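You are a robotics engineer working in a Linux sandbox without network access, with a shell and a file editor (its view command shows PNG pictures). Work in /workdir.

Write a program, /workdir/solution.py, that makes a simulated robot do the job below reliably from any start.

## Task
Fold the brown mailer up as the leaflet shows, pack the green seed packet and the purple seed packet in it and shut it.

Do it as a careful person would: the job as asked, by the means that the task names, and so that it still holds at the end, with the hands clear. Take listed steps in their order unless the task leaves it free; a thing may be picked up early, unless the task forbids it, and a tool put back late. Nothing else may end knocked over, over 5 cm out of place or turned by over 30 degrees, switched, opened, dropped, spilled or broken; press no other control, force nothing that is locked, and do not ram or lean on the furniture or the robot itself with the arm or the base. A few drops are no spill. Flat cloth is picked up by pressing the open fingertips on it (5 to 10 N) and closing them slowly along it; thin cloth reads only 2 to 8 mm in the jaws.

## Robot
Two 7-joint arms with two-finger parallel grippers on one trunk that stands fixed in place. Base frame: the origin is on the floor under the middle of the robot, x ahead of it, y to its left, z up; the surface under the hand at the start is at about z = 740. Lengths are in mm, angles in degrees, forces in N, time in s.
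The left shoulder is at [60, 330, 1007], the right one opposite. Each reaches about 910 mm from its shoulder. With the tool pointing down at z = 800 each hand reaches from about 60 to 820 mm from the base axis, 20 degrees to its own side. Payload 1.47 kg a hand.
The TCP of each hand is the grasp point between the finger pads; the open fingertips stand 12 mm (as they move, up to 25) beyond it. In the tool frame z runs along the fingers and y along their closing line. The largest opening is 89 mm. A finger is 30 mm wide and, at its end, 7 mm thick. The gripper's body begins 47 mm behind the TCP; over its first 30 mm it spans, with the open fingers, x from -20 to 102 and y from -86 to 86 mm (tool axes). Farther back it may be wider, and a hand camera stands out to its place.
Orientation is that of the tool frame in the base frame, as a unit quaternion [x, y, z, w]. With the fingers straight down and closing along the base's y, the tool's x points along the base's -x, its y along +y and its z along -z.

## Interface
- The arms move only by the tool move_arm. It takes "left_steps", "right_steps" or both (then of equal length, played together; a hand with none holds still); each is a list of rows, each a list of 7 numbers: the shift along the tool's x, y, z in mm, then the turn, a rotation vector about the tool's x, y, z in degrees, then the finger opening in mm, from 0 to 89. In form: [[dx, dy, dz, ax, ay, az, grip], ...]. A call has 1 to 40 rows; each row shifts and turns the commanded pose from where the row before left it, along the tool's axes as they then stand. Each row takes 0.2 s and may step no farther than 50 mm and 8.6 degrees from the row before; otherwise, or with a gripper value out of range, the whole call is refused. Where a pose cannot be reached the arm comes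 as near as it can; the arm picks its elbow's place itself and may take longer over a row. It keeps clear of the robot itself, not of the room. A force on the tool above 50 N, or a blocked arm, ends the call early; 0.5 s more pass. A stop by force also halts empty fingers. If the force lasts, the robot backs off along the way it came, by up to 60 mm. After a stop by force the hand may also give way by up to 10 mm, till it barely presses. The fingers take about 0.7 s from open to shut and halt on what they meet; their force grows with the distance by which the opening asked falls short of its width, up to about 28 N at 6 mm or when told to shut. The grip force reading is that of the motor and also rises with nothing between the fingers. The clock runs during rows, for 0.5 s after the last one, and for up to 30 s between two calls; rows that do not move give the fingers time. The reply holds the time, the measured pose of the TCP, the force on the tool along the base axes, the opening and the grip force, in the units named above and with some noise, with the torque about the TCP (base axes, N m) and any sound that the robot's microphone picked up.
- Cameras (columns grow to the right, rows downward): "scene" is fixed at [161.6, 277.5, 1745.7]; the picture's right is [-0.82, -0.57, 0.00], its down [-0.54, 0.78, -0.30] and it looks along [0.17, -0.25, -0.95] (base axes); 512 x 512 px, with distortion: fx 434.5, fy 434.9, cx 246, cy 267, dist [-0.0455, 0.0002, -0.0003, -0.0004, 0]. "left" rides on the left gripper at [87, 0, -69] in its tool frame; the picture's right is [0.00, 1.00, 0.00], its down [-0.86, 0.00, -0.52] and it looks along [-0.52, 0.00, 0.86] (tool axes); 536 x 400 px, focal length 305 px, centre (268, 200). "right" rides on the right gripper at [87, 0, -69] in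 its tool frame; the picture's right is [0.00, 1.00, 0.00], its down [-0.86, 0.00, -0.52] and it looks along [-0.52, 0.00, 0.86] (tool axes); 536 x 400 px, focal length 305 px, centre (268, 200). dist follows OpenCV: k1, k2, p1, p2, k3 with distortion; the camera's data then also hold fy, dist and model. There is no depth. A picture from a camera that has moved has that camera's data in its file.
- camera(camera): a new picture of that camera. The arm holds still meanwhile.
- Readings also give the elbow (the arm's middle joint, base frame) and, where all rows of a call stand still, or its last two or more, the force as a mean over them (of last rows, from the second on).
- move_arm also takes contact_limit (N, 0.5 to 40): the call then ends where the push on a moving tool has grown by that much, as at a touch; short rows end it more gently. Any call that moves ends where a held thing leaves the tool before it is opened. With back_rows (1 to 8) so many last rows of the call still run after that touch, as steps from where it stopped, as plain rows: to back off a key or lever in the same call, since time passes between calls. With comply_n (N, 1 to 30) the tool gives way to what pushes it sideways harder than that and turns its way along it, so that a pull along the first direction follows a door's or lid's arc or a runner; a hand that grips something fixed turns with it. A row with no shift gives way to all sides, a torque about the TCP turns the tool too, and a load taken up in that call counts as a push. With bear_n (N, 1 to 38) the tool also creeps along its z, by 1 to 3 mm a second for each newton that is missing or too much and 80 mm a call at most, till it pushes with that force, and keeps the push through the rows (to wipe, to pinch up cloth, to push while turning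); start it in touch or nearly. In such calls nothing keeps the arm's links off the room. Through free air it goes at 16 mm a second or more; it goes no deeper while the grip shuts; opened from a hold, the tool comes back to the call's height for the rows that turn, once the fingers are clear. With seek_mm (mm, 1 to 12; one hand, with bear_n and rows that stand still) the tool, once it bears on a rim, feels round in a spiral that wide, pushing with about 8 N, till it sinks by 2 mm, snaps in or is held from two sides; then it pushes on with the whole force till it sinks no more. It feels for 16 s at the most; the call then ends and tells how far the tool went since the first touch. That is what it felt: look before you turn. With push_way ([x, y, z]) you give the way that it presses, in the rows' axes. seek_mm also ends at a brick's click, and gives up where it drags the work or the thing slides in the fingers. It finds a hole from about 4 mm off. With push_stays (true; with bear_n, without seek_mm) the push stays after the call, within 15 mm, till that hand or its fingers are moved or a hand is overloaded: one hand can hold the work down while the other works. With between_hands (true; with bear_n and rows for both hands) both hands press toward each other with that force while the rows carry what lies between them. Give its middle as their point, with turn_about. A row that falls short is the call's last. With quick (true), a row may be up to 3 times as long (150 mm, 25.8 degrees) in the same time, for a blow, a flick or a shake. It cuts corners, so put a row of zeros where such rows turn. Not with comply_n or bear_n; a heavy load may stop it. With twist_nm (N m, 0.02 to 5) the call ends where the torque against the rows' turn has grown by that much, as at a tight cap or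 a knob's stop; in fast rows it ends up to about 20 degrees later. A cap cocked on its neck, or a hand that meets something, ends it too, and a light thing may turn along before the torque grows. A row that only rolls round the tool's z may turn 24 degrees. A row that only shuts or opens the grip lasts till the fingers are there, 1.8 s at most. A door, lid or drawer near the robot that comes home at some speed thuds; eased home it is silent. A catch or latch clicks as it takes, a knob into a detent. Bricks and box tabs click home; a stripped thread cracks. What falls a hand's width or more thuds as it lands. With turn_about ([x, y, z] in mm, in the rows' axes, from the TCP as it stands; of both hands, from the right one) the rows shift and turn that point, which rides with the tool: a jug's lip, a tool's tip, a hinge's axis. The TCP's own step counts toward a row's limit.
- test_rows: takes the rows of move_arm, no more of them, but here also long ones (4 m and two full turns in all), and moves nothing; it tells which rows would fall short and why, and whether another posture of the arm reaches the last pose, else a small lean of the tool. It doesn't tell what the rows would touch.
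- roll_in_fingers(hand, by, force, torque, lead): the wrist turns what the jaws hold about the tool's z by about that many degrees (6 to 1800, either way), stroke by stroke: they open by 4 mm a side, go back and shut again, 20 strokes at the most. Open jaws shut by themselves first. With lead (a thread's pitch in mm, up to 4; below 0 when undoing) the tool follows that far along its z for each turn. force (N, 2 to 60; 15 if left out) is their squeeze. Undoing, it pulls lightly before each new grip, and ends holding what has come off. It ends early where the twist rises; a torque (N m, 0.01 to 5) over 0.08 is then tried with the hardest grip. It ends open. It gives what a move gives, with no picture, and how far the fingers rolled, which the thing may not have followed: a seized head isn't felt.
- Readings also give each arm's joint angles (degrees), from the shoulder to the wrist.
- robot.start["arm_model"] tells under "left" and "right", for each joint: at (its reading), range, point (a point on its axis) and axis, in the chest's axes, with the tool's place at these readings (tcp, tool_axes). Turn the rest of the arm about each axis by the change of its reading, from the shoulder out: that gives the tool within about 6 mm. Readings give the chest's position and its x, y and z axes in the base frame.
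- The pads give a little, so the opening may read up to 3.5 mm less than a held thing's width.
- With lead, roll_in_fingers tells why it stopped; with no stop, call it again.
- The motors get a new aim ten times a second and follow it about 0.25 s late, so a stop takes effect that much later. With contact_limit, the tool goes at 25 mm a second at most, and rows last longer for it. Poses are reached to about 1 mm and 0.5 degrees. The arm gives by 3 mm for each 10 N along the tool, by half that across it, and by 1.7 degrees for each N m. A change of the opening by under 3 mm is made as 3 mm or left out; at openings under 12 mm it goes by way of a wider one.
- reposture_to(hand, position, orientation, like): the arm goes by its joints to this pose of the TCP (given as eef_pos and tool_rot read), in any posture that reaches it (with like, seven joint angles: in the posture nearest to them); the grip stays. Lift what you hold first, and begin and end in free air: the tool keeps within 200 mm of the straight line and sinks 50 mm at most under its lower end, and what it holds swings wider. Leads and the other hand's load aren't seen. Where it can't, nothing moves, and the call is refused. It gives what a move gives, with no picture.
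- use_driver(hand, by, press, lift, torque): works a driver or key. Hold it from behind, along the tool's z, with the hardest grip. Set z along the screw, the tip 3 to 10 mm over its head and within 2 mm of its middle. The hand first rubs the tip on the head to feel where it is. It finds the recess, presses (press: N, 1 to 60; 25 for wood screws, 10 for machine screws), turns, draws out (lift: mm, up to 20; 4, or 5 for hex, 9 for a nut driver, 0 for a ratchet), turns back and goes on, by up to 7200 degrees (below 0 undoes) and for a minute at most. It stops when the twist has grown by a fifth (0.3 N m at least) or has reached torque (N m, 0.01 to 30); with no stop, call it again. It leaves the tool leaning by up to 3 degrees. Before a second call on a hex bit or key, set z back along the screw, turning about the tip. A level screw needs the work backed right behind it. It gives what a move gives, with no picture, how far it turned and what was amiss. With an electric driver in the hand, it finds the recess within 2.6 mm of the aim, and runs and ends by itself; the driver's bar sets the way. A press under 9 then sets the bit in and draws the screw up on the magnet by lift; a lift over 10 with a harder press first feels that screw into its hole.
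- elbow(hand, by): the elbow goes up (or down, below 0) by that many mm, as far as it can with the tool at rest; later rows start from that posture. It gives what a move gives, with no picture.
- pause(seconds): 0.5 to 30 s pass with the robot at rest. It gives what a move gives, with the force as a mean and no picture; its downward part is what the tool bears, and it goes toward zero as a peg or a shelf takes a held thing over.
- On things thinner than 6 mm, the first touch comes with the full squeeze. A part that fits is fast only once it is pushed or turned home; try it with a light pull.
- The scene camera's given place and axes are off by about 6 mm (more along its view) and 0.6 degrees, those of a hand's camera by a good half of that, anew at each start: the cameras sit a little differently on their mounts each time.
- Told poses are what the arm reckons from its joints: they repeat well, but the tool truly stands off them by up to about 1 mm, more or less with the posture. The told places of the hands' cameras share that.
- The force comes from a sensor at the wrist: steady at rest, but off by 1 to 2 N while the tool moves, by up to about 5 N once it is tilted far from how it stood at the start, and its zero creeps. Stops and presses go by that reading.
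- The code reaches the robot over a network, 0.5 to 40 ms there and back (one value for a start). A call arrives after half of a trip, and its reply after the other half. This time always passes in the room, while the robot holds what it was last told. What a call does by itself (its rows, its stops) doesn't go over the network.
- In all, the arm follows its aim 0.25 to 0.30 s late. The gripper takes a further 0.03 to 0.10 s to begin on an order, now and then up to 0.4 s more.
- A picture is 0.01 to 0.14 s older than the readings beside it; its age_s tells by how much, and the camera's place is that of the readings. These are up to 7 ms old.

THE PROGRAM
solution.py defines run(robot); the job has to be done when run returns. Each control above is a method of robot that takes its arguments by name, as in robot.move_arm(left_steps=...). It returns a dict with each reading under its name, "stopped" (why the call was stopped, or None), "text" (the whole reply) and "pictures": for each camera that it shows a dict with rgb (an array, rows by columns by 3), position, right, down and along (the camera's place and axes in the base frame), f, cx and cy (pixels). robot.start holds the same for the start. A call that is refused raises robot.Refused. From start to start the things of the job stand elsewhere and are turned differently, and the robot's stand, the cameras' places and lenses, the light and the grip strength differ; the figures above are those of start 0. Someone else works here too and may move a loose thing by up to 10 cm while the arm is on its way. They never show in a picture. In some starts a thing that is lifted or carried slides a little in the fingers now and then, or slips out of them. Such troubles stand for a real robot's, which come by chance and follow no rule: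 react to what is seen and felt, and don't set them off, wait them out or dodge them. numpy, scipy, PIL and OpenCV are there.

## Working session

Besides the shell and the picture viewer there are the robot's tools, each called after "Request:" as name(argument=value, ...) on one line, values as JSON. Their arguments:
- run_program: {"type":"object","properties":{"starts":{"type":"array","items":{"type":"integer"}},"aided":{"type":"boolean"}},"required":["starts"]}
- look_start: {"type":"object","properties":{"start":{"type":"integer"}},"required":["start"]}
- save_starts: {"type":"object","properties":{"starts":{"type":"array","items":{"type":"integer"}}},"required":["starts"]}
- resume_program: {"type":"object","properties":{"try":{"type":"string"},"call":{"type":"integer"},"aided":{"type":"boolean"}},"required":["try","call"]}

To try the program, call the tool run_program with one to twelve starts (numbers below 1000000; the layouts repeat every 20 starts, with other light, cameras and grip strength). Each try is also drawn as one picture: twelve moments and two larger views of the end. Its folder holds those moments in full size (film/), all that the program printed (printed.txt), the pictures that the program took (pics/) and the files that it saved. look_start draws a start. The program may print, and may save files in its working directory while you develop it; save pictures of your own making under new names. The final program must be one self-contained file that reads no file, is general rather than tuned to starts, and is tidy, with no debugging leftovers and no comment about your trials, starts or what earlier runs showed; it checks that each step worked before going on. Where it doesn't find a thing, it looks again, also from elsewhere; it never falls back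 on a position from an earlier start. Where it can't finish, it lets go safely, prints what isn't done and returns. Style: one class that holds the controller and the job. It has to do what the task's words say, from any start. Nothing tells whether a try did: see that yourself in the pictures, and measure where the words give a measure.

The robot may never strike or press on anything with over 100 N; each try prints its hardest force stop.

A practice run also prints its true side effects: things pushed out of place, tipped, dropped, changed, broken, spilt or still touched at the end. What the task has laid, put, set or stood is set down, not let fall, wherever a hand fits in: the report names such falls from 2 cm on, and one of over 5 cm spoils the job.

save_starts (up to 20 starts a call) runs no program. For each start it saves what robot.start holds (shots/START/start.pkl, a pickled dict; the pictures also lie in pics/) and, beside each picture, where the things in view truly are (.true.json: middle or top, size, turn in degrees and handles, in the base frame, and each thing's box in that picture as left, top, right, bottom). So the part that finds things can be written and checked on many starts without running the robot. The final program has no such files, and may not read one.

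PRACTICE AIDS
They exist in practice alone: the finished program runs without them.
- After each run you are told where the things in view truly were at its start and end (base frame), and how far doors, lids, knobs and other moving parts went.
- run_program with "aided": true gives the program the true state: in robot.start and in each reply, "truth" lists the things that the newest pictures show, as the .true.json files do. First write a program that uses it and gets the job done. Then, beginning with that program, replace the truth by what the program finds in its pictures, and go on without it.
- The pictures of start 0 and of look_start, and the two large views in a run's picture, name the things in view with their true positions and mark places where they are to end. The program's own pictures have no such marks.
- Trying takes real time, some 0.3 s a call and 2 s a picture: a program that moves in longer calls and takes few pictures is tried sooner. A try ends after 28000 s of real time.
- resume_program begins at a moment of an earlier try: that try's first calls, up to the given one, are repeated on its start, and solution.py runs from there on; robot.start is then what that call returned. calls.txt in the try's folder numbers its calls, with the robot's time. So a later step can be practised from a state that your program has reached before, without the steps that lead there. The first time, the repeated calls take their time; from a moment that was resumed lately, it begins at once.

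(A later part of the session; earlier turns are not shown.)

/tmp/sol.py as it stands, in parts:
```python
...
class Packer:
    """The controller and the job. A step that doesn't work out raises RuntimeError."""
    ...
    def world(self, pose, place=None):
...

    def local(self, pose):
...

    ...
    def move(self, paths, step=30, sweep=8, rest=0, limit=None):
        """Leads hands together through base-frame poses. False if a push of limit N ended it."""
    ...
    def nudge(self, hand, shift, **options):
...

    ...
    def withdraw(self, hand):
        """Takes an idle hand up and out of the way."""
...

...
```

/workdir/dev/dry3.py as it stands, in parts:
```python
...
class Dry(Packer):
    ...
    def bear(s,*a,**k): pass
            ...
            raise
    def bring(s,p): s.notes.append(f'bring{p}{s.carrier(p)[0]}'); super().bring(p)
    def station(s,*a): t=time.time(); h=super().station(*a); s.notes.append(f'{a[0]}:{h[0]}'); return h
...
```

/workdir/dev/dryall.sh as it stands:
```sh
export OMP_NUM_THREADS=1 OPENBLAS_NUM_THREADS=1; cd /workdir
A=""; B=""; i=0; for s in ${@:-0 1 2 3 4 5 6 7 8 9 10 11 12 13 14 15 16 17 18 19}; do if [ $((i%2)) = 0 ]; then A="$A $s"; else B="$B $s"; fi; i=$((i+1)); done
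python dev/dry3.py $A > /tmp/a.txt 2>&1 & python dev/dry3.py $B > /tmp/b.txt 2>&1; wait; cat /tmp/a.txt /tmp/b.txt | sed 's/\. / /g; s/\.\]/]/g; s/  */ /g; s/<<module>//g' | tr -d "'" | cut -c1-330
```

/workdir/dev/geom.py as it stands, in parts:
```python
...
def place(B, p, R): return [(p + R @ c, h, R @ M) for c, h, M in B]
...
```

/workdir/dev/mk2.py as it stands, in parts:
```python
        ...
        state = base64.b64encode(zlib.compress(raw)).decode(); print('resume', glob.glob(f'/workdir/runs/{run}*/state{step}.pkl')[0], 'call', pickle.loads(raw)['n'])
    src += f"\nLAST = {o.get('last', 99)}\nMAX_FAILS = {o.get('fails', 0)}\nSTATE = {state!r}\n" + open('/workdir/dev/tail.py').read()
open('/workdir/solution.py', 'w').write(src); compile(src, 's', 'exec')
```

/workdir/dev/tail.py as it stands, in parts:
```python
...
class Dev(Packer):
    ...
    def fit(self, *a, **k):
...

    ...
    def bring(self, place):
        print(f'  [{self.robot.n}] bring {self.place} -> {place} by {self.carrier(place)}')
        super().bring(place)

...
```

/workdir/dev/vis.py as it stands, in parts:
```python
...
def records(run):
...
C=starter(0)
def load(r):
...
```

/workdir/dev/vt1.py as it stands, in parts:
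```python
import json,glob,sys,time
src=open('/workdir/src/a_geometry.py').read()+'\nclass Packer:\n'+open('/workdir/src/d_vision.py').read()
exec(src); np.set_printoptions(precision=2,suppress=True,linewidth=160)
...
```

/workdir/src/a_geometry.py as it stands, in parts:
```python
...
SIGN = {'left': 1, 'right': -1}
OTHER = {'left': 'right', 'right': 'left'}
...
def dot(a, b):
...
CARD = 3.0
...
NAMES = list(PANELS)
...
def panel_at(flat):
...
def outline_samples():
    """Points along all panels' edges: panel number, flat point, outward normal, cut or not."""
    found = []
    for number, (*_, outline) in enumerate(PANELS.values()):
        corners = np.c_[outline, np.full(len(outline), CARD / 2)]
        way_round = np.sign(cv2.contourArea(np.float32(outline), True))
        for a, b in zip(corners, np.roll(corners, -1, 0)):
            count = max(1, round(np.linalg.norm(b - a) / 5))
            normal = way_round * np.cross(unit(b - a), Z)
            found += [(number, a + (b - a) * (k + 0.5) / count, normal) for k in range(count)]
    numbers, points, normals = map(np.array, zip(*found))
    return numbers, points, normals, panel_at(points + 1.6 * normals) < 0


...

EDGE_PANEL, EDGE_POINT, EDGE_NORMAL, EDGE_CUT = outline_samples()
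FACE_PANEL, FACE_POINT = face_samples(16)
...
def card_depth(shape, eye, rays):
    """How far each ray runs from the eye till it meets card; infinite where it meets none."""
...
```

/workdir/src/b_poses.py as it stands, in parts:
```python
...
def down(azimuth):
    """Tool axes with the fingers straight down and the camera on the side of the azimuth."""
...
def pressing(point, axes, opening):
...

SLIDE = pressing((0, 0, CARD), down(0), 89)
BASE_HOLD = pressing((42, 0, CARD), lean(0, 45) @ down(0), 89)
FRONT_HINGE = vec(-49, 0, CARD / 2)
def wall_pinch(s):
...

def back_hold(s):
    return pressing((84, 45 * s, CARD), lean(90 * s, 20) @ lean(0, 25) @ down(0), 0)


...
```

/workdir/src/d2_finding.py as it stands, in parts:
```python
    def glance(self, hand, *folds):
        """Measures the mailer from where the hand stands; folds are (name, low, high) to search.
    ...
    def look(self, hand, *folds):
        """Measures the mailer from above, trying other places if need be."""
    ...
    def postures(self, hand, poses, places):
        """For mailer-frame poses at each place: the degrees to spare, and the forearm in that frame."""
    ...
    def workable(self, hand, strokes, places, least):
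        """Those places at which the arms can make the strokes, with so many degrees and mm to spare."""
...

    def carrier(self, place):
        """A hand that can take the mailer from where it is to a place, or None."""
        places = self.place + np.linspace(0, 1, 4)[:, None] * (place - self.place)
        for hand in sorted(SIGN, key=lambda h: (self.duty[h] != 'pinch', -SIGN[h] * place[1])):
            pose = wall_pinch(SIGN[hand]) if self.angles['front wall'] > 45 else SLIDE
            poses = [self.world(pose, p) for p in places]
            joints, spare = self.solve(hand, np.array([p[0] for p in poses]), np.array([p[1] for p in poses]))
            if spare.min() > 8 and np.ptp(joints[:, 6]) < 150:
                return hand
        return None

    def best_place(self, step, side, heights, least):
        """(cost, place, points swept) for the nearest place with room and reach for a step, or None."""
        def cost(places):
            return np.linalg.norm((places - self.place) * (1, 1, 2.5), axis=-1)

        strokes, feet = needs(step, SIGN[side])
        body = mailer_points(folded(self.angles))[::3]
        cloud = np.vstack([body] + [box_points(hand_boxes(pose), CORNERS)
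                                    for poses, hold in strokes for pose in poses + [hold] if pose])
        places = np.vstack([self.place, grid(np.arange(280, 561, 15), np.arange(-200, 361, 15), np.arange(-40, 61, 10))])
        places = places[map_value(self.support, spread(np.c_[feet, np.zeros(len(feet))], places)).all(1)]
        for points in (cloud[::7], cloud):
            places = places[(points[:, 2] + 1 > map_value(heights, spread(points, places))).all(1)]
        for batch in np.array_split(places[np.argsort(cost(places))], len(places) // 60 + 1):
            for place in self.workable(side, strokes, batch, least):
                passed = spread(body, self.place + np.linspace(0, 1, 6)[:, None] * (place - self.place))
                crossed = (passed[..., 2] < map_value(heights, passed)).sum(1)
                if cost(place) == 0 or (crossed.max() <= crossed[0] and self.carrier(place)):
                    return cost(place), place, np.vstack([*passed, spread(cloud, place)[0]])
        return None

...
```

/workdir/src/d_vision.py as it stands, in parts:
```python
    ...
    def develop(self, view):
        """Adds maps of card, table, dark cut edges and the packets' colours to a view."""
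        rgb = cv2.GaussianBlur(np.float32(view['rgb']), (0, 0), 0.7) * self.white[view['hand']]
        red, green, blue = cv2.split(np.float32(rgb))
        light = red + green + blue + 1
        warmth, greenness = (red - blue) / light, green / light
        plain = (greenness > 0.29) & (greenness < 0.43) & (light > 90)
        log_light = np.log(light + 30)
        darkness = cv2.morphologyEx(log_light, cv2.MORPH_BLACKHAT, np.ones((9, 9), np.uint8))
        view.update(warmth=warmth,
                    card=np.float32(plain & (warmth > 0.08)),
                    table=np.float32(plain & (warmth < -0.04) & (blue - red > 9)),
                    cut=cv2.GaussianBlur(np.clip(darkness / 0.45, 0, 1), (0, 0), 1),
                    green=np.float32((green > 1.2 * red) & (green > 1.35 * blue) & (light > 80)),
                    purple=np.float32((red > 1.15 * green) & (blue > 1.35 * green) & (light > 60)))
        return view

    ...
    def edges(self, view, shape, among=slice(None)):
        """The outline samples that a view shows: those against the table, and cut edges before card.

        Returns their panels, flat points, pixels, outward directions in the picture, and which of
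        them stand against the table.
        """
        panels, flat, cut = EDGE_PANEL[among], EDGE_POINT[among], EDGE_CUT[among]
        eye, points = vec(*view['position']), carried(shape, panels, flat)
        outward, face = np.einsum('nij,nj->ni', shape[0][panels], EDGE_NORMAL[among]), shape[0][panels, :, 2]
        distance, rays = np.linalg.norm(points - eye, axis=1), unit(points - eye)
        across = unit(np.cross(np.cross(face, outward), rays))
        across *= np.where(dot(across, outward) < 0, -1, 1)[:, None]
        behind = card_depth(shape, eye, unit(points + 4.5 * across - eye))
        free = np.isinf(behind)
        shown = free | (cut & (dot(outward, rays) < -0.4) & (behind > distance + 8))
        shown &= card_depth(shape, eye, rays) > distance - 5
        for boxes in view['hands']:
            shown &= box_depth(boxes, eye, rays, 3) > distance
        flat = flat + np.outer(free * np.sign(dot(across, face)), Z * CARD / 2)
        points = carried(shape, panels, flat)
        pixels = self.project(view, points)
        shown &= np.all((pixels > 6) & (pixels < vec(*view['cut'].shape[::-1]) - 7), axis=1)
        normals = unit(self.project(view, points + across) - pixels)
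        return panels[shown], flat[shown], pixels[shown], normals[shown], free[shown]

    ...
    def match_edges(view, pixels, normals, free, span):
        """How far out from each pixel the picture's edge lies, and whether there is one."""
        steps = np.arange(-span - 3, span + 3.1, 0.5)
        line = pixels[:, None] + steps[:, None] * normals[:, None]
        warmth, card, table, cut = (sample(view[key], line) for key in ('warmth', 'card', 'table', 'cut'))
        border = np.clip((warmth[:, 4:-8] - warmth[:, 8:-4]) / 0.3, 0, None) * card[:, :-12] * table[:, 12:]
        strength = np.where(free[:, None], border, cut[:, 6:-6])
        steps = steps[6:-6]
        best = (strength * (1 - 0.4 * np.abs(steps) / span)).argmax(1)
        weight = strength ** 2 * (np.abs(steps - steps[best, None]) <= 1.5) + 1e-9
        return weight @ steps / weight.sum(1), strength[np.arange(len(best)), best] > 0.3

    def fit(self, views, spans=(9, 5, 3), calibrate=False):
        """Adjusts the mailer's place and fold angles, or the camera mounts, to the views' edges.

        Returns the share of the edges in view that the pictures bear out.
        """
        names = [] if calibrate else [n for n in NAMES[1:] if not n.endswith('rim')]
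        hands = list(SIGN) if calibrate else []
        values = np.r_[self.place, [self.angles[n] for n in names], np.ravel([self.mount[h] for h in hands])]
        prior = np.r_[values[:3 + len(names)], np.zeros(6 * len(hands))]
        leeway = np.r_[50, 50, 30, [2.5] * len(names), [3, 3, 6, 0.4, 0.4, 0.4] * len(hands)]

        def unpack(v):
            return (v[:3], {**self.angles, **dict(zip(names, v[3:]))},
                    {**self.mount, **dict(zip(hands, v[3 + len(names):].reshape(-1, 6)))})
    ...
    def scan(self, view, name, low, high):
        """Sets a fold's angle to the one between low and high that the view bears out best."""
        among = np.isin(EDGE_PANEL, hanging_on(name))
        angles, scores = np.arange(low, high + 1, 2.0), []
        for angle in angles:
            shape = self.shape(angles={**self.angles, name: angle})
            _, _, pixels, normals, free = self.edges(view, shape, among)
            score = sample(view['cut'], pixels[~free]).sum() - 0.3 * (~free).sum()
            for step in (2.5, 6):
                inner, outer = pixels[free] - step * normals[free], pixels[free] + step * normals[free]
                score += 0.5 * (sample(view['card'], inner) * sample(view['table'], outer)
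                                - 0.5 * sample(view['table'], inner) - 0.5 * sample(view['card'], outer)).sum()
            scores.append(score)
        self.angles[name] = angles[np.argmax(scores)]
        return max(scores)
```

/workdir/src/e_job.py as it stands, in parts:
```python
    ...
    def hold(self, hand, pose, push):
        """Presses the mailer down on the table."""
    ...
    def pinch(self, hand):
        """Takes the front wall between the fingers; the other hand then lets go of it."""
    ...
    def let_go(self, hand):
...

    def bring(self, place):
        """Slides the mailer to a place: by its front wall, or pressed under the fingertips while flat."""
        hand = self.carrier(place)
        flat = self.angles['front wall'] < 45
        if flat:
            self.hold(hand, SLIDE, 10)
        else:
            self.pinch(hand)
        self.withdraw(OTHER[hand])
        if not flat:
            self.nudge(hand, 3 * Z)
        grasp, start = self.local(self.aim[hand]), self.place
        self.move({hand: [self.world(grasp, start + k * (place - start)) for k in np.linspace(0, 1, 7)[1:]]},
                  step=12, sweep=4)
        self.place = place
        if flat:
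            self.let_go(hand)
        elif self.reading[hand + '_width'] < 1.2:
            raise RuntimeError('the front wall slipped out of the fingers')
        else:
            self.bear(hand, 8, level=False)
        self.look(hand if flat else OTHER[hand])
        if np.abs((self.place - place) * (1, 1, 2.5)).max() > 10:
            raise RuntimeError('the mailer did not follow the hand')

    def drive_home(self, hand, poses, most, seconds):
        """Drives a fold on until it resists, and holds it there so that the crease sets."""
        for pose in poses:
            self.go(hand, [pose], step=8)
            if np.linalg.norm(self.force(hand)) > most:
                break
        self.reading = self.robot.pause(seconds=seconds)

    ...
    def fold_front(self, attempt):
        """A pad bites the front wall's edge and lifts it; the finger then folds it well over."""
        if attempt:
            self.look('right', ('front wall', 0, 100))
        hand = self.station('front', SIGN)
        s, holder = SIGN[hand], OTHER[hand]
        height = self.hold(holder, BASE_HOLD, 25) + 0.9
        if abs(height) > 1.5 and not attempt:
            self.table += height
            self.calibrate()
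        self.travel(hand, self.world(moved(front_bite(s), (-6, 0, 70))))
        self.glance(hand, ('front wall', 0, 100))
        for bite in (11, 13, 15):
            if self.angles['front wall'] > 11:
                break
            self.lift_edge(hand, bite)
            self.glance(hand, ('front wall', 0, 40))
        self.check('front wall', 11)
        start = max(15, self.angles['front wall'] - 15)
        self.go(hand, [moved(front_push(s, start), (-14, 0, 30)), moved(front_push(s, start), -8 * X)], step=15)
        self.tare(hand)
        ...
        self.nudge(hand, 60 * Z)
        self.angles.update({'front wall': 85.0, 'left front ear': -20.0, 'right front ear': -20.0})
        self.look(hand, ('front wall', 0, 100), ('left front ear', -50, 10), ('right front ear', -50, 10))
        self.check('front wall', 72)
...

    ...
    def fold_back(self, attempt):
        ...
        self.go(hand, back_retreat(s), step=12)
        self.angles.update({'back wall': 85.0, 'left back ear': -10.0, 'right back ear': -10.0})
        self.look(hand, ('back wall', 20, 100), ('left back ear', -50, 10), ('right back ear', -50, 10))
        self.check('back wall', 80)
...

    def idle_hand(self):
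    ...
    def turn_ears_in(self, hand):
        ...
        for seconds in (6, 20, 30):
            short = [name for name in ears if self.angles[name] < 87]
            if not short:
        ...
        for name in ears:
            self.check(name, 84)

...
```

View /tmp/m.png

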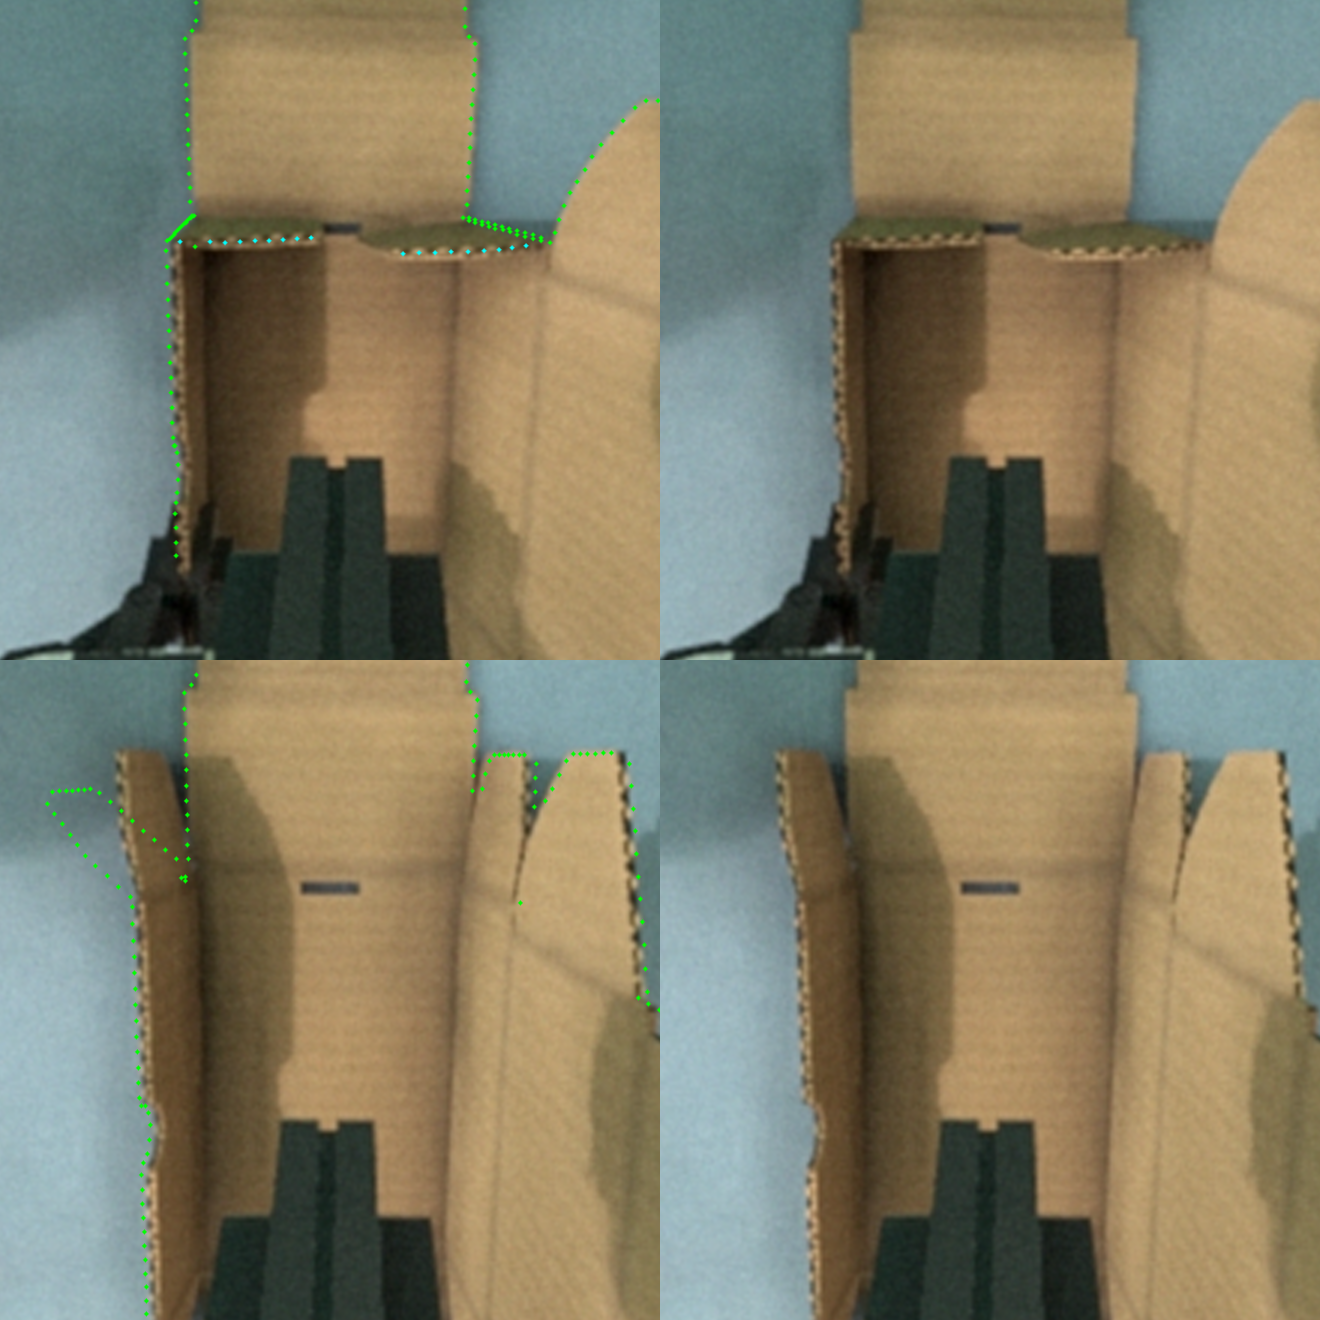

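```bash
cd /workdir; grep -h " T " runs/03[0-6]_start7/printed.txt | grep "BW=" | cut -c1-150 | tail -12; cat > /tmp/t2.py <<'E'
import sys; sys.argv=['x']; __name__='x'
exec(open('/workdir/dev/vis.py').read())
R=records('043_start7'); ims=[]
for n in (186,118,50):
    v=load(R[n]); g=np.log(np.float32(v['rgb']).sum(2)+40)
    g=cv2.GaussianBlur(g,(0,0),0.8); gx,gy=np.gradient(g)
    a,b,c=(cv2.GaussianBlur(q,(0,0),1.6) for q in (gx*gx,gx*gy,gy*gy))
    e=np.sqrt(np.maximum((a+c)/2-np.sqrt(((a-c)/2)**2+b*b),0))
    print(np.percentile(e,[50,90,99,99.8])*100)
    ims.append(np.hstack([v['rgb'][...,::-1],np.uint8(np.clip(e/0.04,0,1)*255)[...,None].repeat(3,2),np.uint8(v['cut']*255)[...,None].repeat(3,2)]))
cv2.imwrite('/tmp/m.png',np.vstack(ims))
E
python /tmp/t2.py
```

```text
   T BW=89 LBE=142 LFE=83 at=(431.0, 116.0, 742.0, 15.0, 0)
   T BW=89 FW=90 LBE=90 LFE=97 LIW=8 LLW=-1 LOW=90 LWT=93 RFE=90 RIW=95 ROW=90 RWT=84 at=(432.0, 115.0, 742.0, 15.0, 0)
   T BW=91 FW=91 LBE=90 LIW=85 LLW=30 LOW=90 LWT=94 RBE=89 RIW=95 ROW=90 RWT=84 at=(431.0, 114.0, 743.0, 15.0, 2)
   T BW=89 LLW=95 at=(432.0, 115.0, 742.0, 15.0, 0) lid=-2
   T BW=89 RLW=94 lid=-1
   T BW=91 TF=4 at=(432.0, 114.0, 741.0, 14.0, 0) lid=37
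   T BW=86 FW=90 LBE=90 LFE=90 LIW=85 LLW=95 LOW=90 LWT=94 RLW=94 RWT=84 TF=16 at=(433.0, 114.0, 742.0, 15.0, 0) lid=-9
   T BW=85 TF=38 at=(433.0, 114.0, 741.0, 15.0, 0) lid=-24
   T BW=86 TF=62 lid=-43
   T BW=88 TF=85 lid=-62
   T BW=89 RBE=89 TF=107 lid=-81
   T BW=91 TF=60 lid=-36
[0.6 1.6 5.8 8.9]
[0.5 1.4 5.7 9.4]
[0.4 1.2 3.6 6.7]
```

View /tmp/m.png

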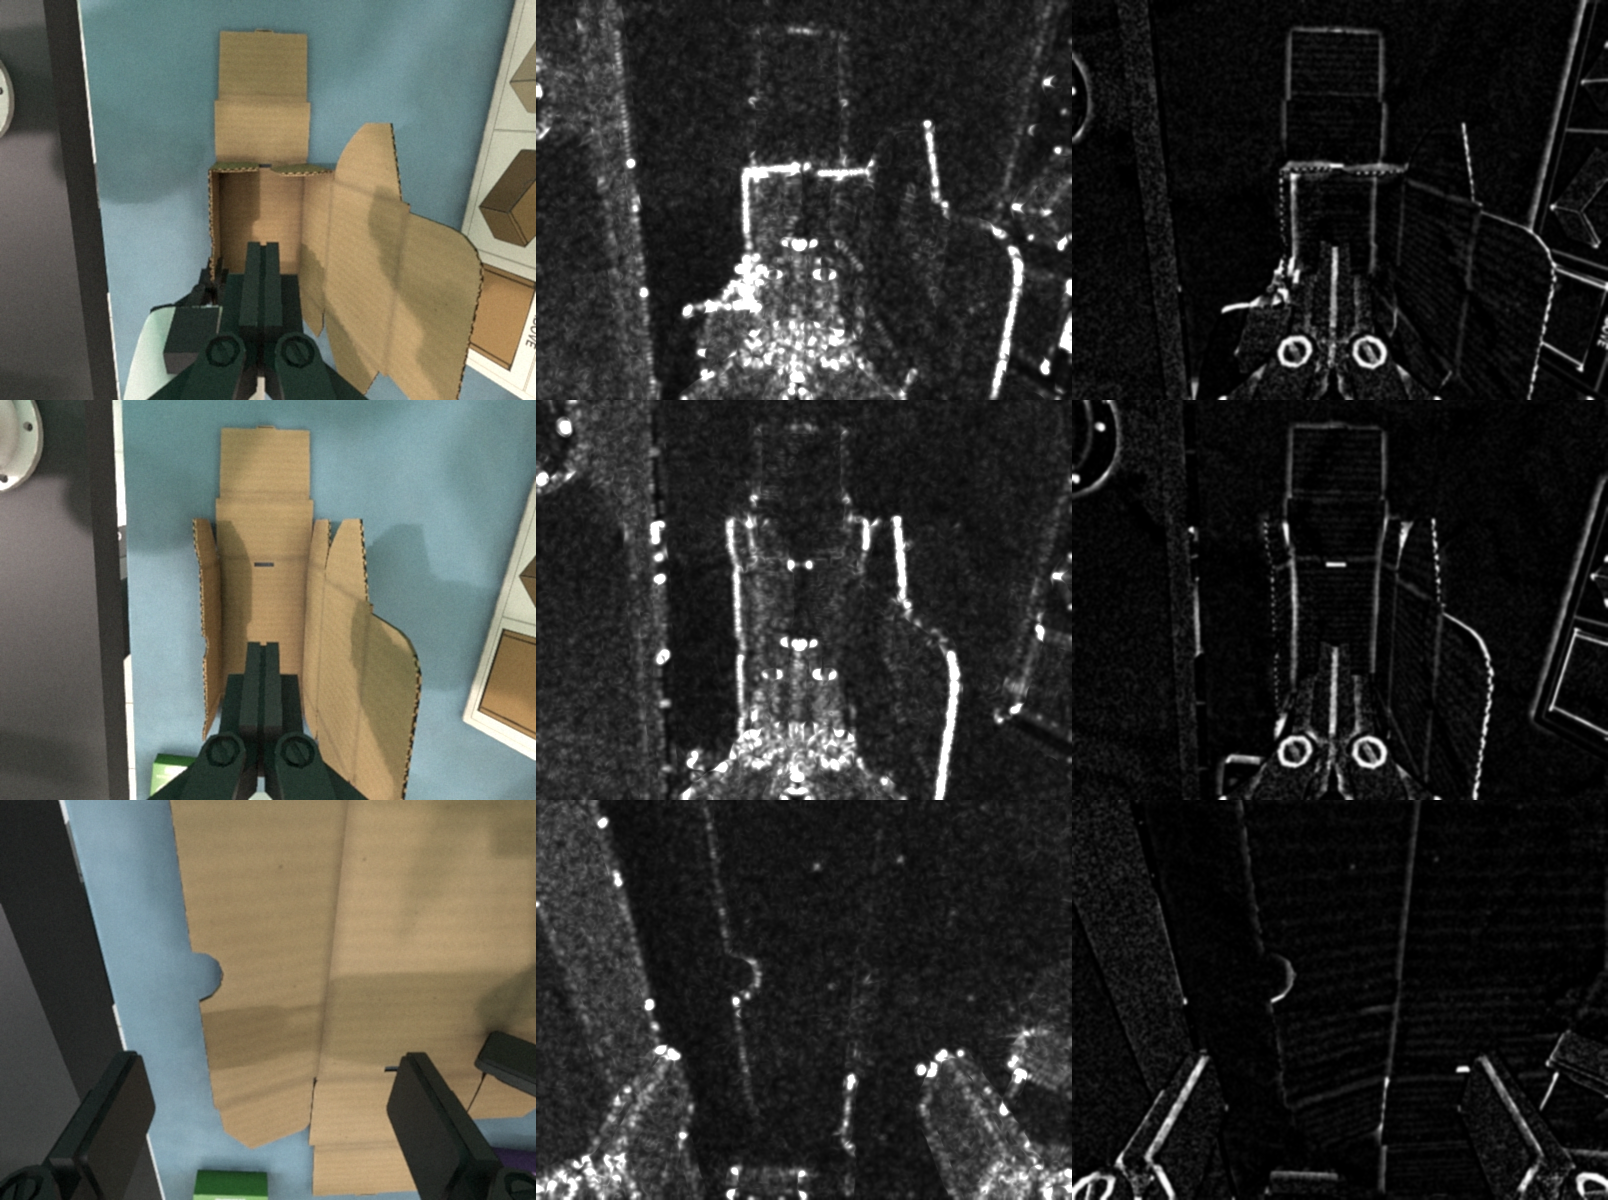

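```bash
cd /workdir; grep -h " T " runs/02[2-9]_start7/printed.txt | grep -o "BW=[0-9]*\|[LR][BF]E=[-0-9]*\|$" | tr '\n' ' ' | cut -c1-1500; echo; python - <<'E'
p='src/a_geometry.py'; s=open(p).read()
s=s.replace('''"""Points along all panels' edges: panel number, flat point, outward normal, cut or not."""''','''"""Points along all panels' edges: panel number, flat point, outward normal, flutes showing."""''')
s=s.replace("return numbers, points, normals, panel_at(points + 1.6 * normals) < 0","return numbers, points, normals, (panel_at(points + 1.6 * normals) < 0) & (np.abs(normals[:, 0]) > 0.7)")
s=s.replace("EDGE_CUT","EDGE_FLUTED")
open(p,'w').write(s)
p='src/d_vision.py'; s=open(p).read()
s=s.replace('"""Adds maps of card, table, dark cut edges and the packets\' colours to a view."""','"""Adds maps of card, table, the flutes in cut edges and the packets\' colours to a view."""')
s=s.replace('''        log_light = np.log(light + 30)
        darkness = cv2.morphologyEx(log_light, cv2.MORPH_BLACKHAT, np.ones((9, 9), np.uint8))
''','''        slope_y, slope_x = np.gradient(np.log(light + 40))
        a, b, c = (cv2.GaussianBlur(q, (0, 0), 1.6) for q in (slope_x ** 2, slope_x * slope_y, slope_y ** 2))
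        corners = np.sqrt(np.maximum((a + c) / 2 - np.hypot((a - c) / 2, b), 0))
''')
s=s.replace("cut=cv2.GaussianBlur(np.clip(darkness / 0.45, 0, 1), (0, 0), 1),","flutes=np.float32(np.clip(corners / 0.04 - 0.25, 0, 2)),")
s=s.replace("view['cut']","view['flutes']").replace("'table', 'cut'))","'table', 'flutes'))").replace("warmth, card, table, cut =","warmth, card, table, flutes =").replace("border, cut[:, 6:-6]","border, flutes[:, 6:-6]")
s=s.replace("panels, flat, cut = EDGE_PANEL[among], EDGE_POINT[among], EDGE_CUT[among]","panels, flat = EDGE_PANEL[among], EDGE_POINT[among]")
s=s.replace('''        free = np.isinf(behind)
        shown = free | (cut & (dot(outward, rays) < -0.4) & (behind > distance + 8))
        shown &= card_depth(shape, eye, rays) > distance - 5
''','''        fluted = EDGE_FLUTED[among] & (dot(outward, rays) < -0.7) & (behind > distance + 8) & (distance > 120)
        free = np.isinf(behind) & ~fluted
        shown = (free | fluted) & (card_depth(shape, eye, rays) > distance - 5)
''')
s=s.replace("those against the table, and cut edges before card.","those against the table, and fluted ones facing it.")
s=s.replace("[n for n in NAMES[1:] if not n.endswith('rim')]","[n for n in NAMES if self.angles[n] and not n.endswith('rim')]")
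s=s.replace("scores.append(score)","scores.append(score - 0.01 * abs(angle - self.angles[name]))")
s=s.replace("        return max(scores)\n","")
open(p,'w').write(s)

p='src/b_poses.py'; s=open(p).read()
s=s.replace("SLIDE = pressing((0, 0, CARD), down(0), 89)\n","")
s=s.replace("def back_hold(s):","def slide_hold(s):\n    return pressing((0, 105 * s, CARD), down(0), 0)\n\n\ndef back_hold(s):")
open(p,'w').write(s)
p='src/d2_finding.py'; s=open(p).read()
a=s.index("    def carrier(self, place):"); b=s.index("    def best_place(")
s=s[:a]+'''    def carriers(self, place):
        """The hands that can take the mailer to a place: both while it is flat, else one, or none."""
        places = self.place + np.linspace(0, 1, 4)[:, None] * (place - self.place)
        if self.angles['front wall'] < 45:
            return list(SIGN) * (len(self.workable('left', [([slide_hold(1)], slide_hold(-1))], places, 3)) == 4)
        for hand in sorted(SIGN, key=lambda h: (self.duty[h] != 'pinch', -SIGN[h] * place[1])):
            poses = [self.world(wall_pinch(SIGN[hand]), p) for p in places]
            if self.postures(hand, [self.local(pose) for pose in poses], self.place[None])[0][0] > 8:
                return [hand]
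        return []

'''+s[b:]
s=s.replace("and self.carrier(place)):","and self.carriers(place)):")
open(p,'w').write(s)
p='src/e_job.py'; s=open(p).read()
a=s.index("    def bring(self, place):"); b=s.index("    def drive_home(")
s=s[:a]+'''    def bring(self, place):
        """Slides the mailer to a place: by its front wall, or pressed under both hands while flat."""
        hands = self.carriers(place)
        if len(hands) == 1:
            self.pinch(hands[0])
            self.withdraw(OTHER[hands[0]])
            self.nudge(hands[0], 3 * Z)
        else:
            for hand in hands:
                self.hold(hand, slide_hold(SIGN[hand]), 8)
        places = self.place + np.linspace(0, 1, 7)[1:, None] * (place - self.place)
        self.move({hand: [self.world(self.local(self.aim[hand]), p) for p in places] for hand in hands},
                  step=12, sweep=4)
        self.place = place
        for hand in hands:
            if self.duty[hand] == 'press':
                self.let_go(hand)
            elif self.reading[hand + '_width'] < 1.2:
                raise RuntimeError('the front wall slipped out of the fingers')
            else:
                self.bear(hand, 8, level=False)
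        self.look(self.idle_hand())
        if np.abs((self.place - place) * (1, 1, 2.5)).max() > 12:
            raise RuntimeError('the mailer did not follow the hands')

'''+s[b:]
s=s.replace("""'left front ear': -20.0, 'right front ear': -20.0})
        self.look(hand, ('front wall', 0, 100), ('left front ear', -50, 10), ('right front ear', -50, 10))""","""'left front ear': -14.0, 'right front ear': -14.0})
        self.look(hand, ('front wall', 0, 100))""")
s=s.replace("""'left back ear': -10.0, 'right back ear': -10.0})
        self.look(hand, ('back wall', 20, 100), ('left back ear', -50, 10), ('right back ear', -50, 10))""","""'left back ear': -7.0, 'right back ear': -7.0})
        self.look(hand, ('back wall', 20, 100))""")
open(p,'w').write(s)
for p in ('dev/tail.py','dev/dry3.py'):
    s=open(p).read(); s=s.replace("{self.carrier(place)}","{self.carriers(place)}").replace("{s.carrier(p)[0]}","{\"\".join(h[0] for h in s.carriers(p))}"); open(p,'w').write(s)
E
cat > dev/revis.py <<'E'
"""revis.py RUN: redoes every glance of a run offline (state before = truth +- noise for unknown stale angles)"""
import sys; args=sys.argv[1:]; __name__='x'
exec(open('/workdir/dev/vis.py').read())
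SH=lambda n: ''.join(w[0] for w in n.split()).upper()+'i'*('wing' in n)
for run in args:
  last={}
  for n,r in records(run).items():
    last.update(r['truth']['angles'])
    if 'folds' not in r: continue
    v=load(r); C.snap=lambda h:v; C.note_packets=lambda v:None
    for k,a in last.items():
        if k not in [f[0] for f in r['folds']] and abs(C.angles[k]-a)>15 or abs(a)<1.5 and k not in [f[0] for f in r['folds']]: C.angles[k]=a*(abs(a)>1.5)
    q=[]; fit=Packer.fit; C.fit=lambda *a: q.append(fit(C,*a)) or q[-1]
    ok=C.glance(r['hand'],*r['folds']); t=r['truth']
    print(n,r['hand'][0],'' if ok else 'FAIL',f'{q[-1]:.2f}',C.place-t['place'] if t['place'] is not None else '',*[f"{SH(k)}={C.angles[k]:.0f}/{a:.0f}" for k,a in t['angles'].items() if abs(C.angles[k]-a)>3.5 or k in [f[0] for f in r['folds']]])
E
python dev/revis.py 043_start7
```

```text
BW=57 LFE=-35 RFE=-35 BW=10 LFE=-35 RFE=-35 BW=19 LFE=-35 RFE=-35 BW=43 RFE=-35 BW=72 RFE=-35 BW=102 RFE=-35 BW=132 RFE=-35 BW=136 LBE=-1 RBE=-1 RFE=-35 BW=138 LBE=-3 RBE=-3 RFE=-35 BW=140 LBE=-6 RBE=-6 RFE=-35 BW=142 LBE=-9 RBE=-9 RFE=-35 BW=146 LBE=-23 RBE=-23 RFE=-34 BW=146 LBE=-23 RBE=-23 RFE=-34 BW=146 LBE=-23 RBE=-23 RFE=-34 BW=87 RBE=-10 RFE=-34 BW=87 RBE=-10 RFE=-34 BW=84 LBE=-10 LFE=-34 RBE=-10 RFE=-34 BW=81 LBE=-10 LFE=-34 RBE=-10 RFE=-34 BW=81 LBE=-10 LFE=88 RBE=-10 RFE=-34 BW=81 LBE=-10 LFE=142 RBE=-10 RFE=-34 BW=81 LBE=-10 LFE=162 RBE=-10 RFE=-34 BW=81 LBE=-10 LFE=82 RBE=-10 RFE=-34 BW=87 LBE=89 LFE=82 RBE=-10 RFE=-34 BW=85 LBE=141 LFE=83 RBE=-10 RFE=-34 BW=77 LBE=158 LFE=82 RBE=-10 RFE=-34 BW=77 LBE=80 LFE=72 RBE=-10 RFE=-34 BW=77 LBE=80 LFE=72 RBE=-10 RFE=-34 BW=77 LBE=80 LFE=72 RBE=-10 RFE=-34 BW=77 LBE=80 LFE=72 RBE=-10 RFE=-34 BW=77 LBE=80 LFE=73 RBE=-10 RFE=-34 BW=77 LBE=80 LFE=73 RBE=-10 RFE=-34 BW=77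 LBE=80 LFE=73 RFE=-34 BW=77 LBE=80 LFE=73 RFE=-34 BW=77 LBE=80 LFE=74 RFE=-34 BW=77 LBE=80 LFE=82 RFE=-34 BW=77 LBE=80 LFE=82 RFE=-34 BW=77 LBE=80 LFE=83 RBE=-10 RFE=-34 BW=77 LBE=80 LFE=84 RBE=-10 RFE=-34 BW=77 LBE=80 LFE=84 RBE=-10 RFE=-34 BW=77 LBE=80 LFE=85 RBE=-10 RFE=-34 BW=77 LBE=80 LFE=84 RBE=-10 RFE=-34 BW=77 LBE=80 LFE=90 RBE=-10 RFE=-34 BW=77 LBE=80 LFE=82 RBE=-10 RFE=-34 BW=77 LBE=80 LFE=82 RBE=-10 RFE=-34 BW=77 LBE=80 LFE=72 RBE=-10 RFE=-34 BW=78 LFE=64 LFE=57 LFE=65 LFE=74 LFE=66 LFE=64 BW=77 RBE=-8 RFE=-34 LFE=72 LBE=80 LFE=84 LFE=89 LFE=90 LFE

28 l  0.74 [ 2.6 -0.5 -0.4]
39 r  0.91 [ 0.3 -0.7  0. ] FW=0/-0
50 r  0.81 [ 1.2 -2.3 -0.3] FW=16/19
60 r  0.94 [ 2.4 -1.5 -0.2] FW=87/88 RFE=-15/-13 LFE=-20/-13
69 l  0.94 [ 1.6 -0.  -0.2] FW=87/88 BW=0/-0
71 l  0.73 [-0.3 -0.8 -0.1]
78 r  0.92 [ 1.2 -0.3  0.2]
95 r  0.92 [ 2.1 -1.4  0. ] BW=32/30
107 l  0.91 [1.1 0.9 0.3]
118 l  0.89 [1.3 0.  0.4] RBE=-10/-7 BW=87/85
138 r  0.88 [ 2.3  0.  -0.4]
150 l  0.89 [ 0.9  0.  -0.3] LFE=-14/-13
162 l  0.87 [ 2.   0.3 -0.1] LFE=88/90 LBE=94/94
174 l  0.90 [1.9 0.3 0.1] LFE=89/90 LBE=94/94
186 l  0.91 [ 1.5 -0.1  0. ] LFE=90/91 LBE=94/95
```

```bash
cd /workdir; grep -n "drive_home" runs/043_start7/log.txt | cut -c1-200; sed -i 's/self.angles\[name\] < 87\]/self.angles[name] < 85]/; s/self.check(name, 84)/self.check(name, 80)/' src/e_job.py; bash dev/dryall.sh 3 17; python dev/mk2.py last=8 fails=1
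```

```text
42:53 89s drive_home<fold_front l [386.1 144.2 761.4] w89.3 F[ 4.5 -1.6 19.8] | r [337.1 138.3 800.3] w24.7 F[-5.7 -4.8  7.3]  
43:54 90s drive_home<fold_front l [386.1 144.2 761.4] w89.3 F[ 4.9 -1.3 19.4] | r [338.5 138.4 798.7] w24.7 F[-6.3 -5.   9.1]  
44:55 90s drive_home<fold_front l [386.1 144.2 761.4] w89.3 F[ 4.8 -1.2 19.6] | r [340.  138.6 797. ] w25.1 F[-7.3 -7.3 11.5]  
45:56 106s drive_home<fold_front l [386.1 144.4 761.4] w89.3 F[ 4.8 -1.  19.5] | r [340.6 138.9 795.8] w24.7 F[-5.3 -4.5  8.2]  
94:111 205s drive_home<fold_back l [376.3 146.4 795.7] w0.0 F[ 2.9 -2.   3.8] | r [359.3 -19.  765.1] w63.8 F[-3.9 -1.8 22.8]  
95:112 205s drive_home<fold_back l [374.9 146.5 794.1] w0.0 F[3. 0. 6.] | r [359.3 -19.  765.1] w63.8 F[-3.9 -1.8 22.8]  
96:113 206s drive_home<fold_back l [374.2 146.1 792.7] w0.0 F[ 2.9 -0.7  9.3] | r [359.3 -19.  765.1] w63.8 F[-3.7 -1.8 22.8]  
97:114 207s drive_home<fold_back l [373.4 146.2 791.4] w0.0 F[ 3.3  1.3 11.8] | r [359.3 -19.  765.1] w63.8 F[-3.8 -1.8 22.6]  
98:115 222s drive_home<fold_back l [372.3 146.2 789.1] w0.0 F[ 2.3 -0.8  8.6] | r [359.3 -18.9 765.1] w63.8 F[-3.6 -1.7 22.6]  
--- 3 [352 25 36] from [-10.6 47.6 238.2] [ 46.8 2.1 0 111.3 -9.3 81.9 159.8] to [-16 239.3 101 ] (array([[ -4.8, -36 , 0 , 178.9, 67.7, 47.5, 142.2]]), array([-1])) [ 47.4 36.7 54.6 212.2] [ 81.3 234 -1000 81.6] other [-49 -46.3 54.4] {left: None, right: pinch}
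 FAIL fold the second side the left hand finds no free way travel:781 < travel:39 < fold_side:1462
 [355 25 20]lr front:l [355 40 20]r back:r [400 -5 20]r ears:l [415 -5 0]r ears:r [415 10 0]l side:r [400 10 20]r side:l {} t=399 cpu=28
--- 17 [439 147 60] [445 205 20]lr front:r PARK[397 -29 76]->[ 365.2 -182.5 25.8] [430 190 10]l back:l ears:r [430 145 0]l ears:l [430 145 10]r side:l PARK[ 516 -104 194]->[ 635.6 -183.6 14.3] side:r [430 160 10]l pack:r pack:r [400 115 20]l lid:r wing:l lid:r {} t=743 cpu=35
```

Request:
run_program(starts=[3,17], aided=true)

```text
start 3: the program ran to its end; ended at 115 s after 68 calls; force stops 0; side effects: none; picture: runs/044_start3/film.png
truly, at the start (base frame, mm): brown mailer middle [352.0, 25.0, 741.0], turned -54.0 degrees; seed packet middle [311.0, -291.0, 749.0], turned 109.0 degrees; brown mailer inside top [355.0, 28.0, 743.0], turned -54.0 degrees; seed packet middle [497.0, -255.0, 749.0], turned 69.0 degrees; drive brush middle [436.0, -373.0, 769.0], turned -90.0 degrees; short brush middle [420.0, -441.0, 769.0], turned -90.0 degrees; roller rest middle [420.0, -406.0, 747.0], turned -90.0 degrees; brusher frame middle [457.0, -593.0, 791.0], turned -90.0 degrees; brusher leaflet middle [694.0, -593.0, 873.0], turned -90.0 degrees; brown mailer back wall middle [417.0, 72.0, 741.0], turned to -0.0 degrees (shut 90.0, open 0.0); brown mailer right back ear middle [472.0, -7.0, 741.0], turned to 0.0 degrees (shut 90.0, open 0.0); brown mailer right outer wall middle [416.0, -63.0, 741.0], turned to -0.0 degrees (shut 90.0, open 0.0); brown mailer left back ear middle [359.0, 149.0, 741.0], turned to 0.0 degrees (shut 90.0, open 0.0); brown mailer front wall middle [288.0, -21.0, 741.0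], turned to 0.0 degrees (shut 90.0, open 0.0); brown mailer lid middle [480.0, 118.0, 741.0], turned to -0.0 degrees (shut 90.0, open 0.0); brown mailer left outer wall middle [288.0, 114.0, 741.0], turned to -0.0 degrees (shut 90.0, open 0.0)
truly, at the end (base frame, mm): brown mailer middle [331.0, 23.0, 742.0], turned -64.0 degrees; seed packet middle [311.0, -291.0, 749.0], turned 109.0 degrees; brown mailer inside top [335.0, 25.0, 743.0], turned -64.0 degrees; seed packet middle [497.0, -255.0, 749.0], turned 69.0 degrees; brown mailer left outer wall middle [283.0, 121.0, 742.0], turned to 0.0 degrees (shut 90.0, open 0.0); brown mailer left front ear middle [219.0, 74.0, 742.0], turned to 0.0 degrees (shut 90.0, open 0.0); brown mailer front wall middle [261.0, -12.0, 742.0], turned to 0.1 degrees (shut 90.0, open 0.0); brown mailer left wall top middle [268.0, 151.0, 742.0], turned to 0.2 degrees (shut 90.0, open 0.0); brown mailer left back ear middle [358.0, 144.0, 742.0], turned to 0.0 degrees (shut 90.0, open 0.0); brown mailer back wall middle [403.0, 58.0, 742.0], turned to -0.0 degrees (shut 90.0, open 0.0); brown mailer left inner wall middle [253.0, 180.0, 742.0], turned to -0.0 degrees (shut 90.0, open 0.0); brown mailer right front ear middle [304.0, -98.0, 742.0], turned to 0.0 degrees (shut 90.0, open 0.0); brown mailer right outer wall middle [380.0, -75.0, 742.0], turned to -0.0 degrees (shut 90.0, open 0.0); brown mailer left lid wing middle [432.0, 173.0, 742.0], turned to 0.0 degrees (shut 90.0, open 0.0); brown mailer right back ear middle [444.0, -28.0, 742.0], turned to 0.0 degrees (shut 90.0, open 0.0); brown mailer lid middle [472.0, 93.0, 742.0], turned to 0.0 degrees (shut 90.0, open 0.0)
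truly, parts that move: brown mailer back wall turns from 90 (shut) to 0 (open) degrees: -0 at the start, -0 to -0 on the way, -0 at the end; brown mailer right back ear turns from 90 (shut) to 0 (open) degrees: 0 at the start, 0 to 0 on the way, 0 at the end; brown mailer right outer wall turns from 90 (shut) to 0 (open) degrees: -0 at the start, -0 to -0 on the way, -0 at the end; brown mailer left back ear turns from 90 (shut) to 0 (open) degrees: 0 at the start, 0 to 0 on the way, 0 at the end; brown mailer front wall turns from 90 (shut) to 0 (open) degrees: 0 at the start, 0 to 0.1 on the way, 0.1 at the end; brown mailer lid turns from 90 (shut) to 0 (open) degrees: -0 at the start, -0 to -0 on the way, 0 at the end; brown mailer left outer wall turns from 90 (shut) to 0 (open) degrees: -0 at the start, -0 to -0 on the way, 0 at the end; brown mailer right inner wall turns from 90 (shut) to 0 (open) degrees: -0 at the start, -0 to -0 on the way, -0 at the end
== 0 find the mailer call 0 t=0 cpu=0
  calibrated table 740.0 [ 1.1 -3.7  1.6  0.3  0.1  0.3] [-5.8  1.3  4.1 -0.3  0.2 -0.4] q=0.97 at [353.   25.5  36. ] err [ 1.   0.5 -0. ] 
  packets {'green': array([ 311.1, -290.7,   20.4]), 'purple': array([ 495.4, -254.7,  157.5])} white {'left': array([1. , 0.9, 0.9]), 'right': array([1. , 0.9, 0.9])}
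== 1 fold the front wall up call 23 t=47 cpu=3
  [23] bring [353.   25.5  36. ] -> [355.  25.  20.] by ['left', 'right']
  [25] l sees q=0.74 at [352.4  25.1  36.2] err [0.4 0.1 0.2] 
  [43] l sees q=0.96 at [343.4  21.5  30.8] err [ 0.4 -0.5 -0.2] 
fold the front wall up: the mailer did not follow the hands
     bring:1314 < bring:1851 < station:1077 < fold_front:1334 [43]
  [47] r sees q=0.98 at [344.9  22.   30.8] err [ 1.9 -0.  -0.2] FW=1/0
  [47] bring [344.9  22.   30.8] -> [340.  25.  20.] by ['left', 'right']
  [50] l sees q=0.78 at [343.7  21.8  31.2] err [ 0.7 -0.2  0.2] 
  [68] l sees q=0.96 at [331.5  22.6  26.6] err [ 0.5 -0.4  0.6] 
fold the front wall up: the mailer did not follow the hands
     bring:1314 < bring:1851 < station:1077 < fold_front:1334 [68]
too many failures

start 17: the program ran to its end; ended at 126 s after 73 calls; force stops 0; side effects: none; picture: runs/044_start17/film.png
truly, at the start (base frame, mm): brown mailer middle [439.0, 147.0, 742.0], turned -30.0 degrees; seed packet middle [397.0, -29.0, 749.0], turned -14.0 degrees; brown mailer inside top [441.0, 150.0, 743.0], turned -30.0 degrees; seed packet middle [516.0, -104.0, 749.0], turned 104.0 degrees; brown mailer right front ear middle [483.0, 31.0, 742.0], turned to -0.0 degrees (shut 90.0, open 0.0); divider middle [495.0, 411.0, 789.0], turned 0.0 degrees; brown mailer left back ear middle [394.0, 262.0, 742.0], turned to 0.0 degrees (shut 90.0, open 0.0); drive brush middle [536.0, -273.0, 769.0], turned -90.0 degrees; brown mailer left lid wing middle [439.0, 328.0, 742.0], turned to -0.0 degrees (shut 90.0, open 0.0); brown mailer back wall middle [478.0, 216.0, 742.0], turned to 0.0 degrees (shut 90.0, open 0.0); brown mailer front wall middle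 [399.0, 78.0, 742.0], turned to 0.0 degrees (shut 90.0, open 0.0); brown mailer left outer wall middle [344.0, 201.0, 742.0], turned to 0.0 degrees (shut 90.0, open 0.0); brown mailer lid middle [517.0, 284.0, 742.0], turned to 0.0 degrees (shut 90.0, open 0.0); brown mailer left wall top middle [315.0, 218.0, 742.0], turned to -0.0 degrees (shut 90.0, open 0.0); brown mailer right wall top middle [563.0, 76.0, 742.0], turned to 0.0 degrees (shut 90.0, open 0.0); brown mailer right outer wall middle [533.0, 93.0, 742.0], turned to 0.0 degrees (shut 90.0, open 0.0)
truly, at the end (base frame, mm): brown mailer middle [395.0, 190.0, 742.0], turned -52.0 degrees; seed packet middle [397.0, -29.0, 749.0], turned -14.0 degrees; brown mailer inside top [398.0, 192.0, 743.0], turned -52.0 degrees; brown mailer left outer wall middle [328.0, 276.0, 741.0], turned to -0.0 degrees (shut 90.0, open 0.0); brown mailer left back ear middle [398.0, 314.0, 742.0], turned to 0.0 degrees (shut 90.0, open 0.0); brown mailer back wall middle [458.0, 239.0, 741.0], turned to 0.0 degrees (shut 90.0, open 0.0); brown mailer left wall top middle [308.0, 303.0, 742.0], turned to 0.3 degrees (shut 90.0, open 0.0); brown mailer left front ear middle [274.0, 219.0, 742.0], turned to 0.1 degrees (shut 90.0, open 0.0); brown mailer front wall middle [332.0, 142.0, 742.0], turned to 0.1 degrees (shut 90.0, open 0.0); brown mailer left inner wall middle [288.0, 329.0, 742.0], turned to -0.0 degrees (shut 90.0, open 0.0); brown mailer left lid wing middle [465.0, 356.0, 742.0], turned to 0.0 degrees (shut 90.0, open 0.0); brown mailer lid middle [520.0, 286.0, 742.0], turned to 0.0 degrees (shut 90.0, open 0.0); divider middle [497.0, 414.0, 789.0], turned 1.0 degrees; brown mailer right back ear middle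 [516.0, 161.0, 742.0], turned to 0.1 degrees (shut 90.0, open 0.0); brown mailer right outer wall middle [462.0, 104.0, 741.0], turned to -0.0 degrees (shut 90.0, open 0.0); brown mailer right front ear middle [392.0, 66.0, 742.0], turned to 0.1 degrees (shut 90.0, open 0.0)
truly, parts that move: brown mailer right front ear turns from 90 (shut) to 0 (open) degrees: -0 at the start, -0 to 0.1 on the way, 0.1 at the end; brown mailer left back ear turns from 90 (shut) to 0 (open) degrees: 0 at the start, 0 to 0.1 on the way, 0 at the end; brown mailer left lid wing turns from 90 (shut) to 0 (open) degrees: -0 at the start, -0 to -0 on the way, 0 at the end; brown mailer back wall turns from 90 (shut) to 0 (open) degrees: 0 at the start, 0 to 0 on the way, 0 at the end; brown mailer front wall turns from 90 (shut) to 0 (open) degrees: 0 at the start, 0 to 0.1 on the way, 0.1 at the end; brown mailer left outer wall turns from 90 (shut) to 0 (open) degrees: 0 at the start, 0 to 0 on the way, -0 at the end; brown mailer lid turns from 90 (shut) to 0 (open) degrees: 0 at the start, 0 to 0 on the way, 0 at the end; brown mailer left wall top turns from 90 (shut) to 0 (open) degrees: -0 at the start, -0 to 0.3 on the way, 0.3 at the end
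== 0 find the mailer call 0 t=0 cpu=0
  calibrated table 740.0 [  1.7   2.3 -13.3   0.1   0.2  -0.1] [ 1.5  2.2  0.5  0.5  0.1 -0.1] q=0.89 at [439.1 147.8  60.1] err [0.1 0.8 0.1] 
  packets {'green': array([396.1, -29.9,  76.2]), 'purple': array([ 514.3, -104.6,   14.4])} white {'left': array([0.9, 0.9, 0.9]), 'right': array([0.9, 0.9, 0.9])}
== 1 fold the front wall up call 23 t=45 cpu=3
  [23] bring [439.1 147.8  60.1] -> [445. 205.  20.] by ['left', 'right']
  [25] l sees q=0.89 at [438.8 147.8  60.5] err [-0.2  0.8  0.5] 
  [45] l sees q=0.95 at [411.9 172.   49.3] err [0.9 2.  0.3] 
fold the front wall up: the mailer did not follow the hands
     bring:1314 < bring:1851 < station:1077 < fold_front:1334 [45]
  [48] r sees q=0.90 at [412.7 169.8  49.6] err [ 1.7 -0.2  0.6] FW=8/0
  [48] bring [412.7 169.8  49.6] -> [415. 205.  20.] by ['left', 'right']
  [50] l sees q=0.98 at [410.1 171.3  49.5] err [-0.9  1.3  0.5] 
  [73] l sees q=0.97 at [396.1 191.4  37.5] err [ 1.1  1.4 -0.5] 
fold the front wall up: the mailer did not follow the hands
     bring:1314 < bring:1851 < station:1077 < fold_front:1334 [73]
too many failures
```

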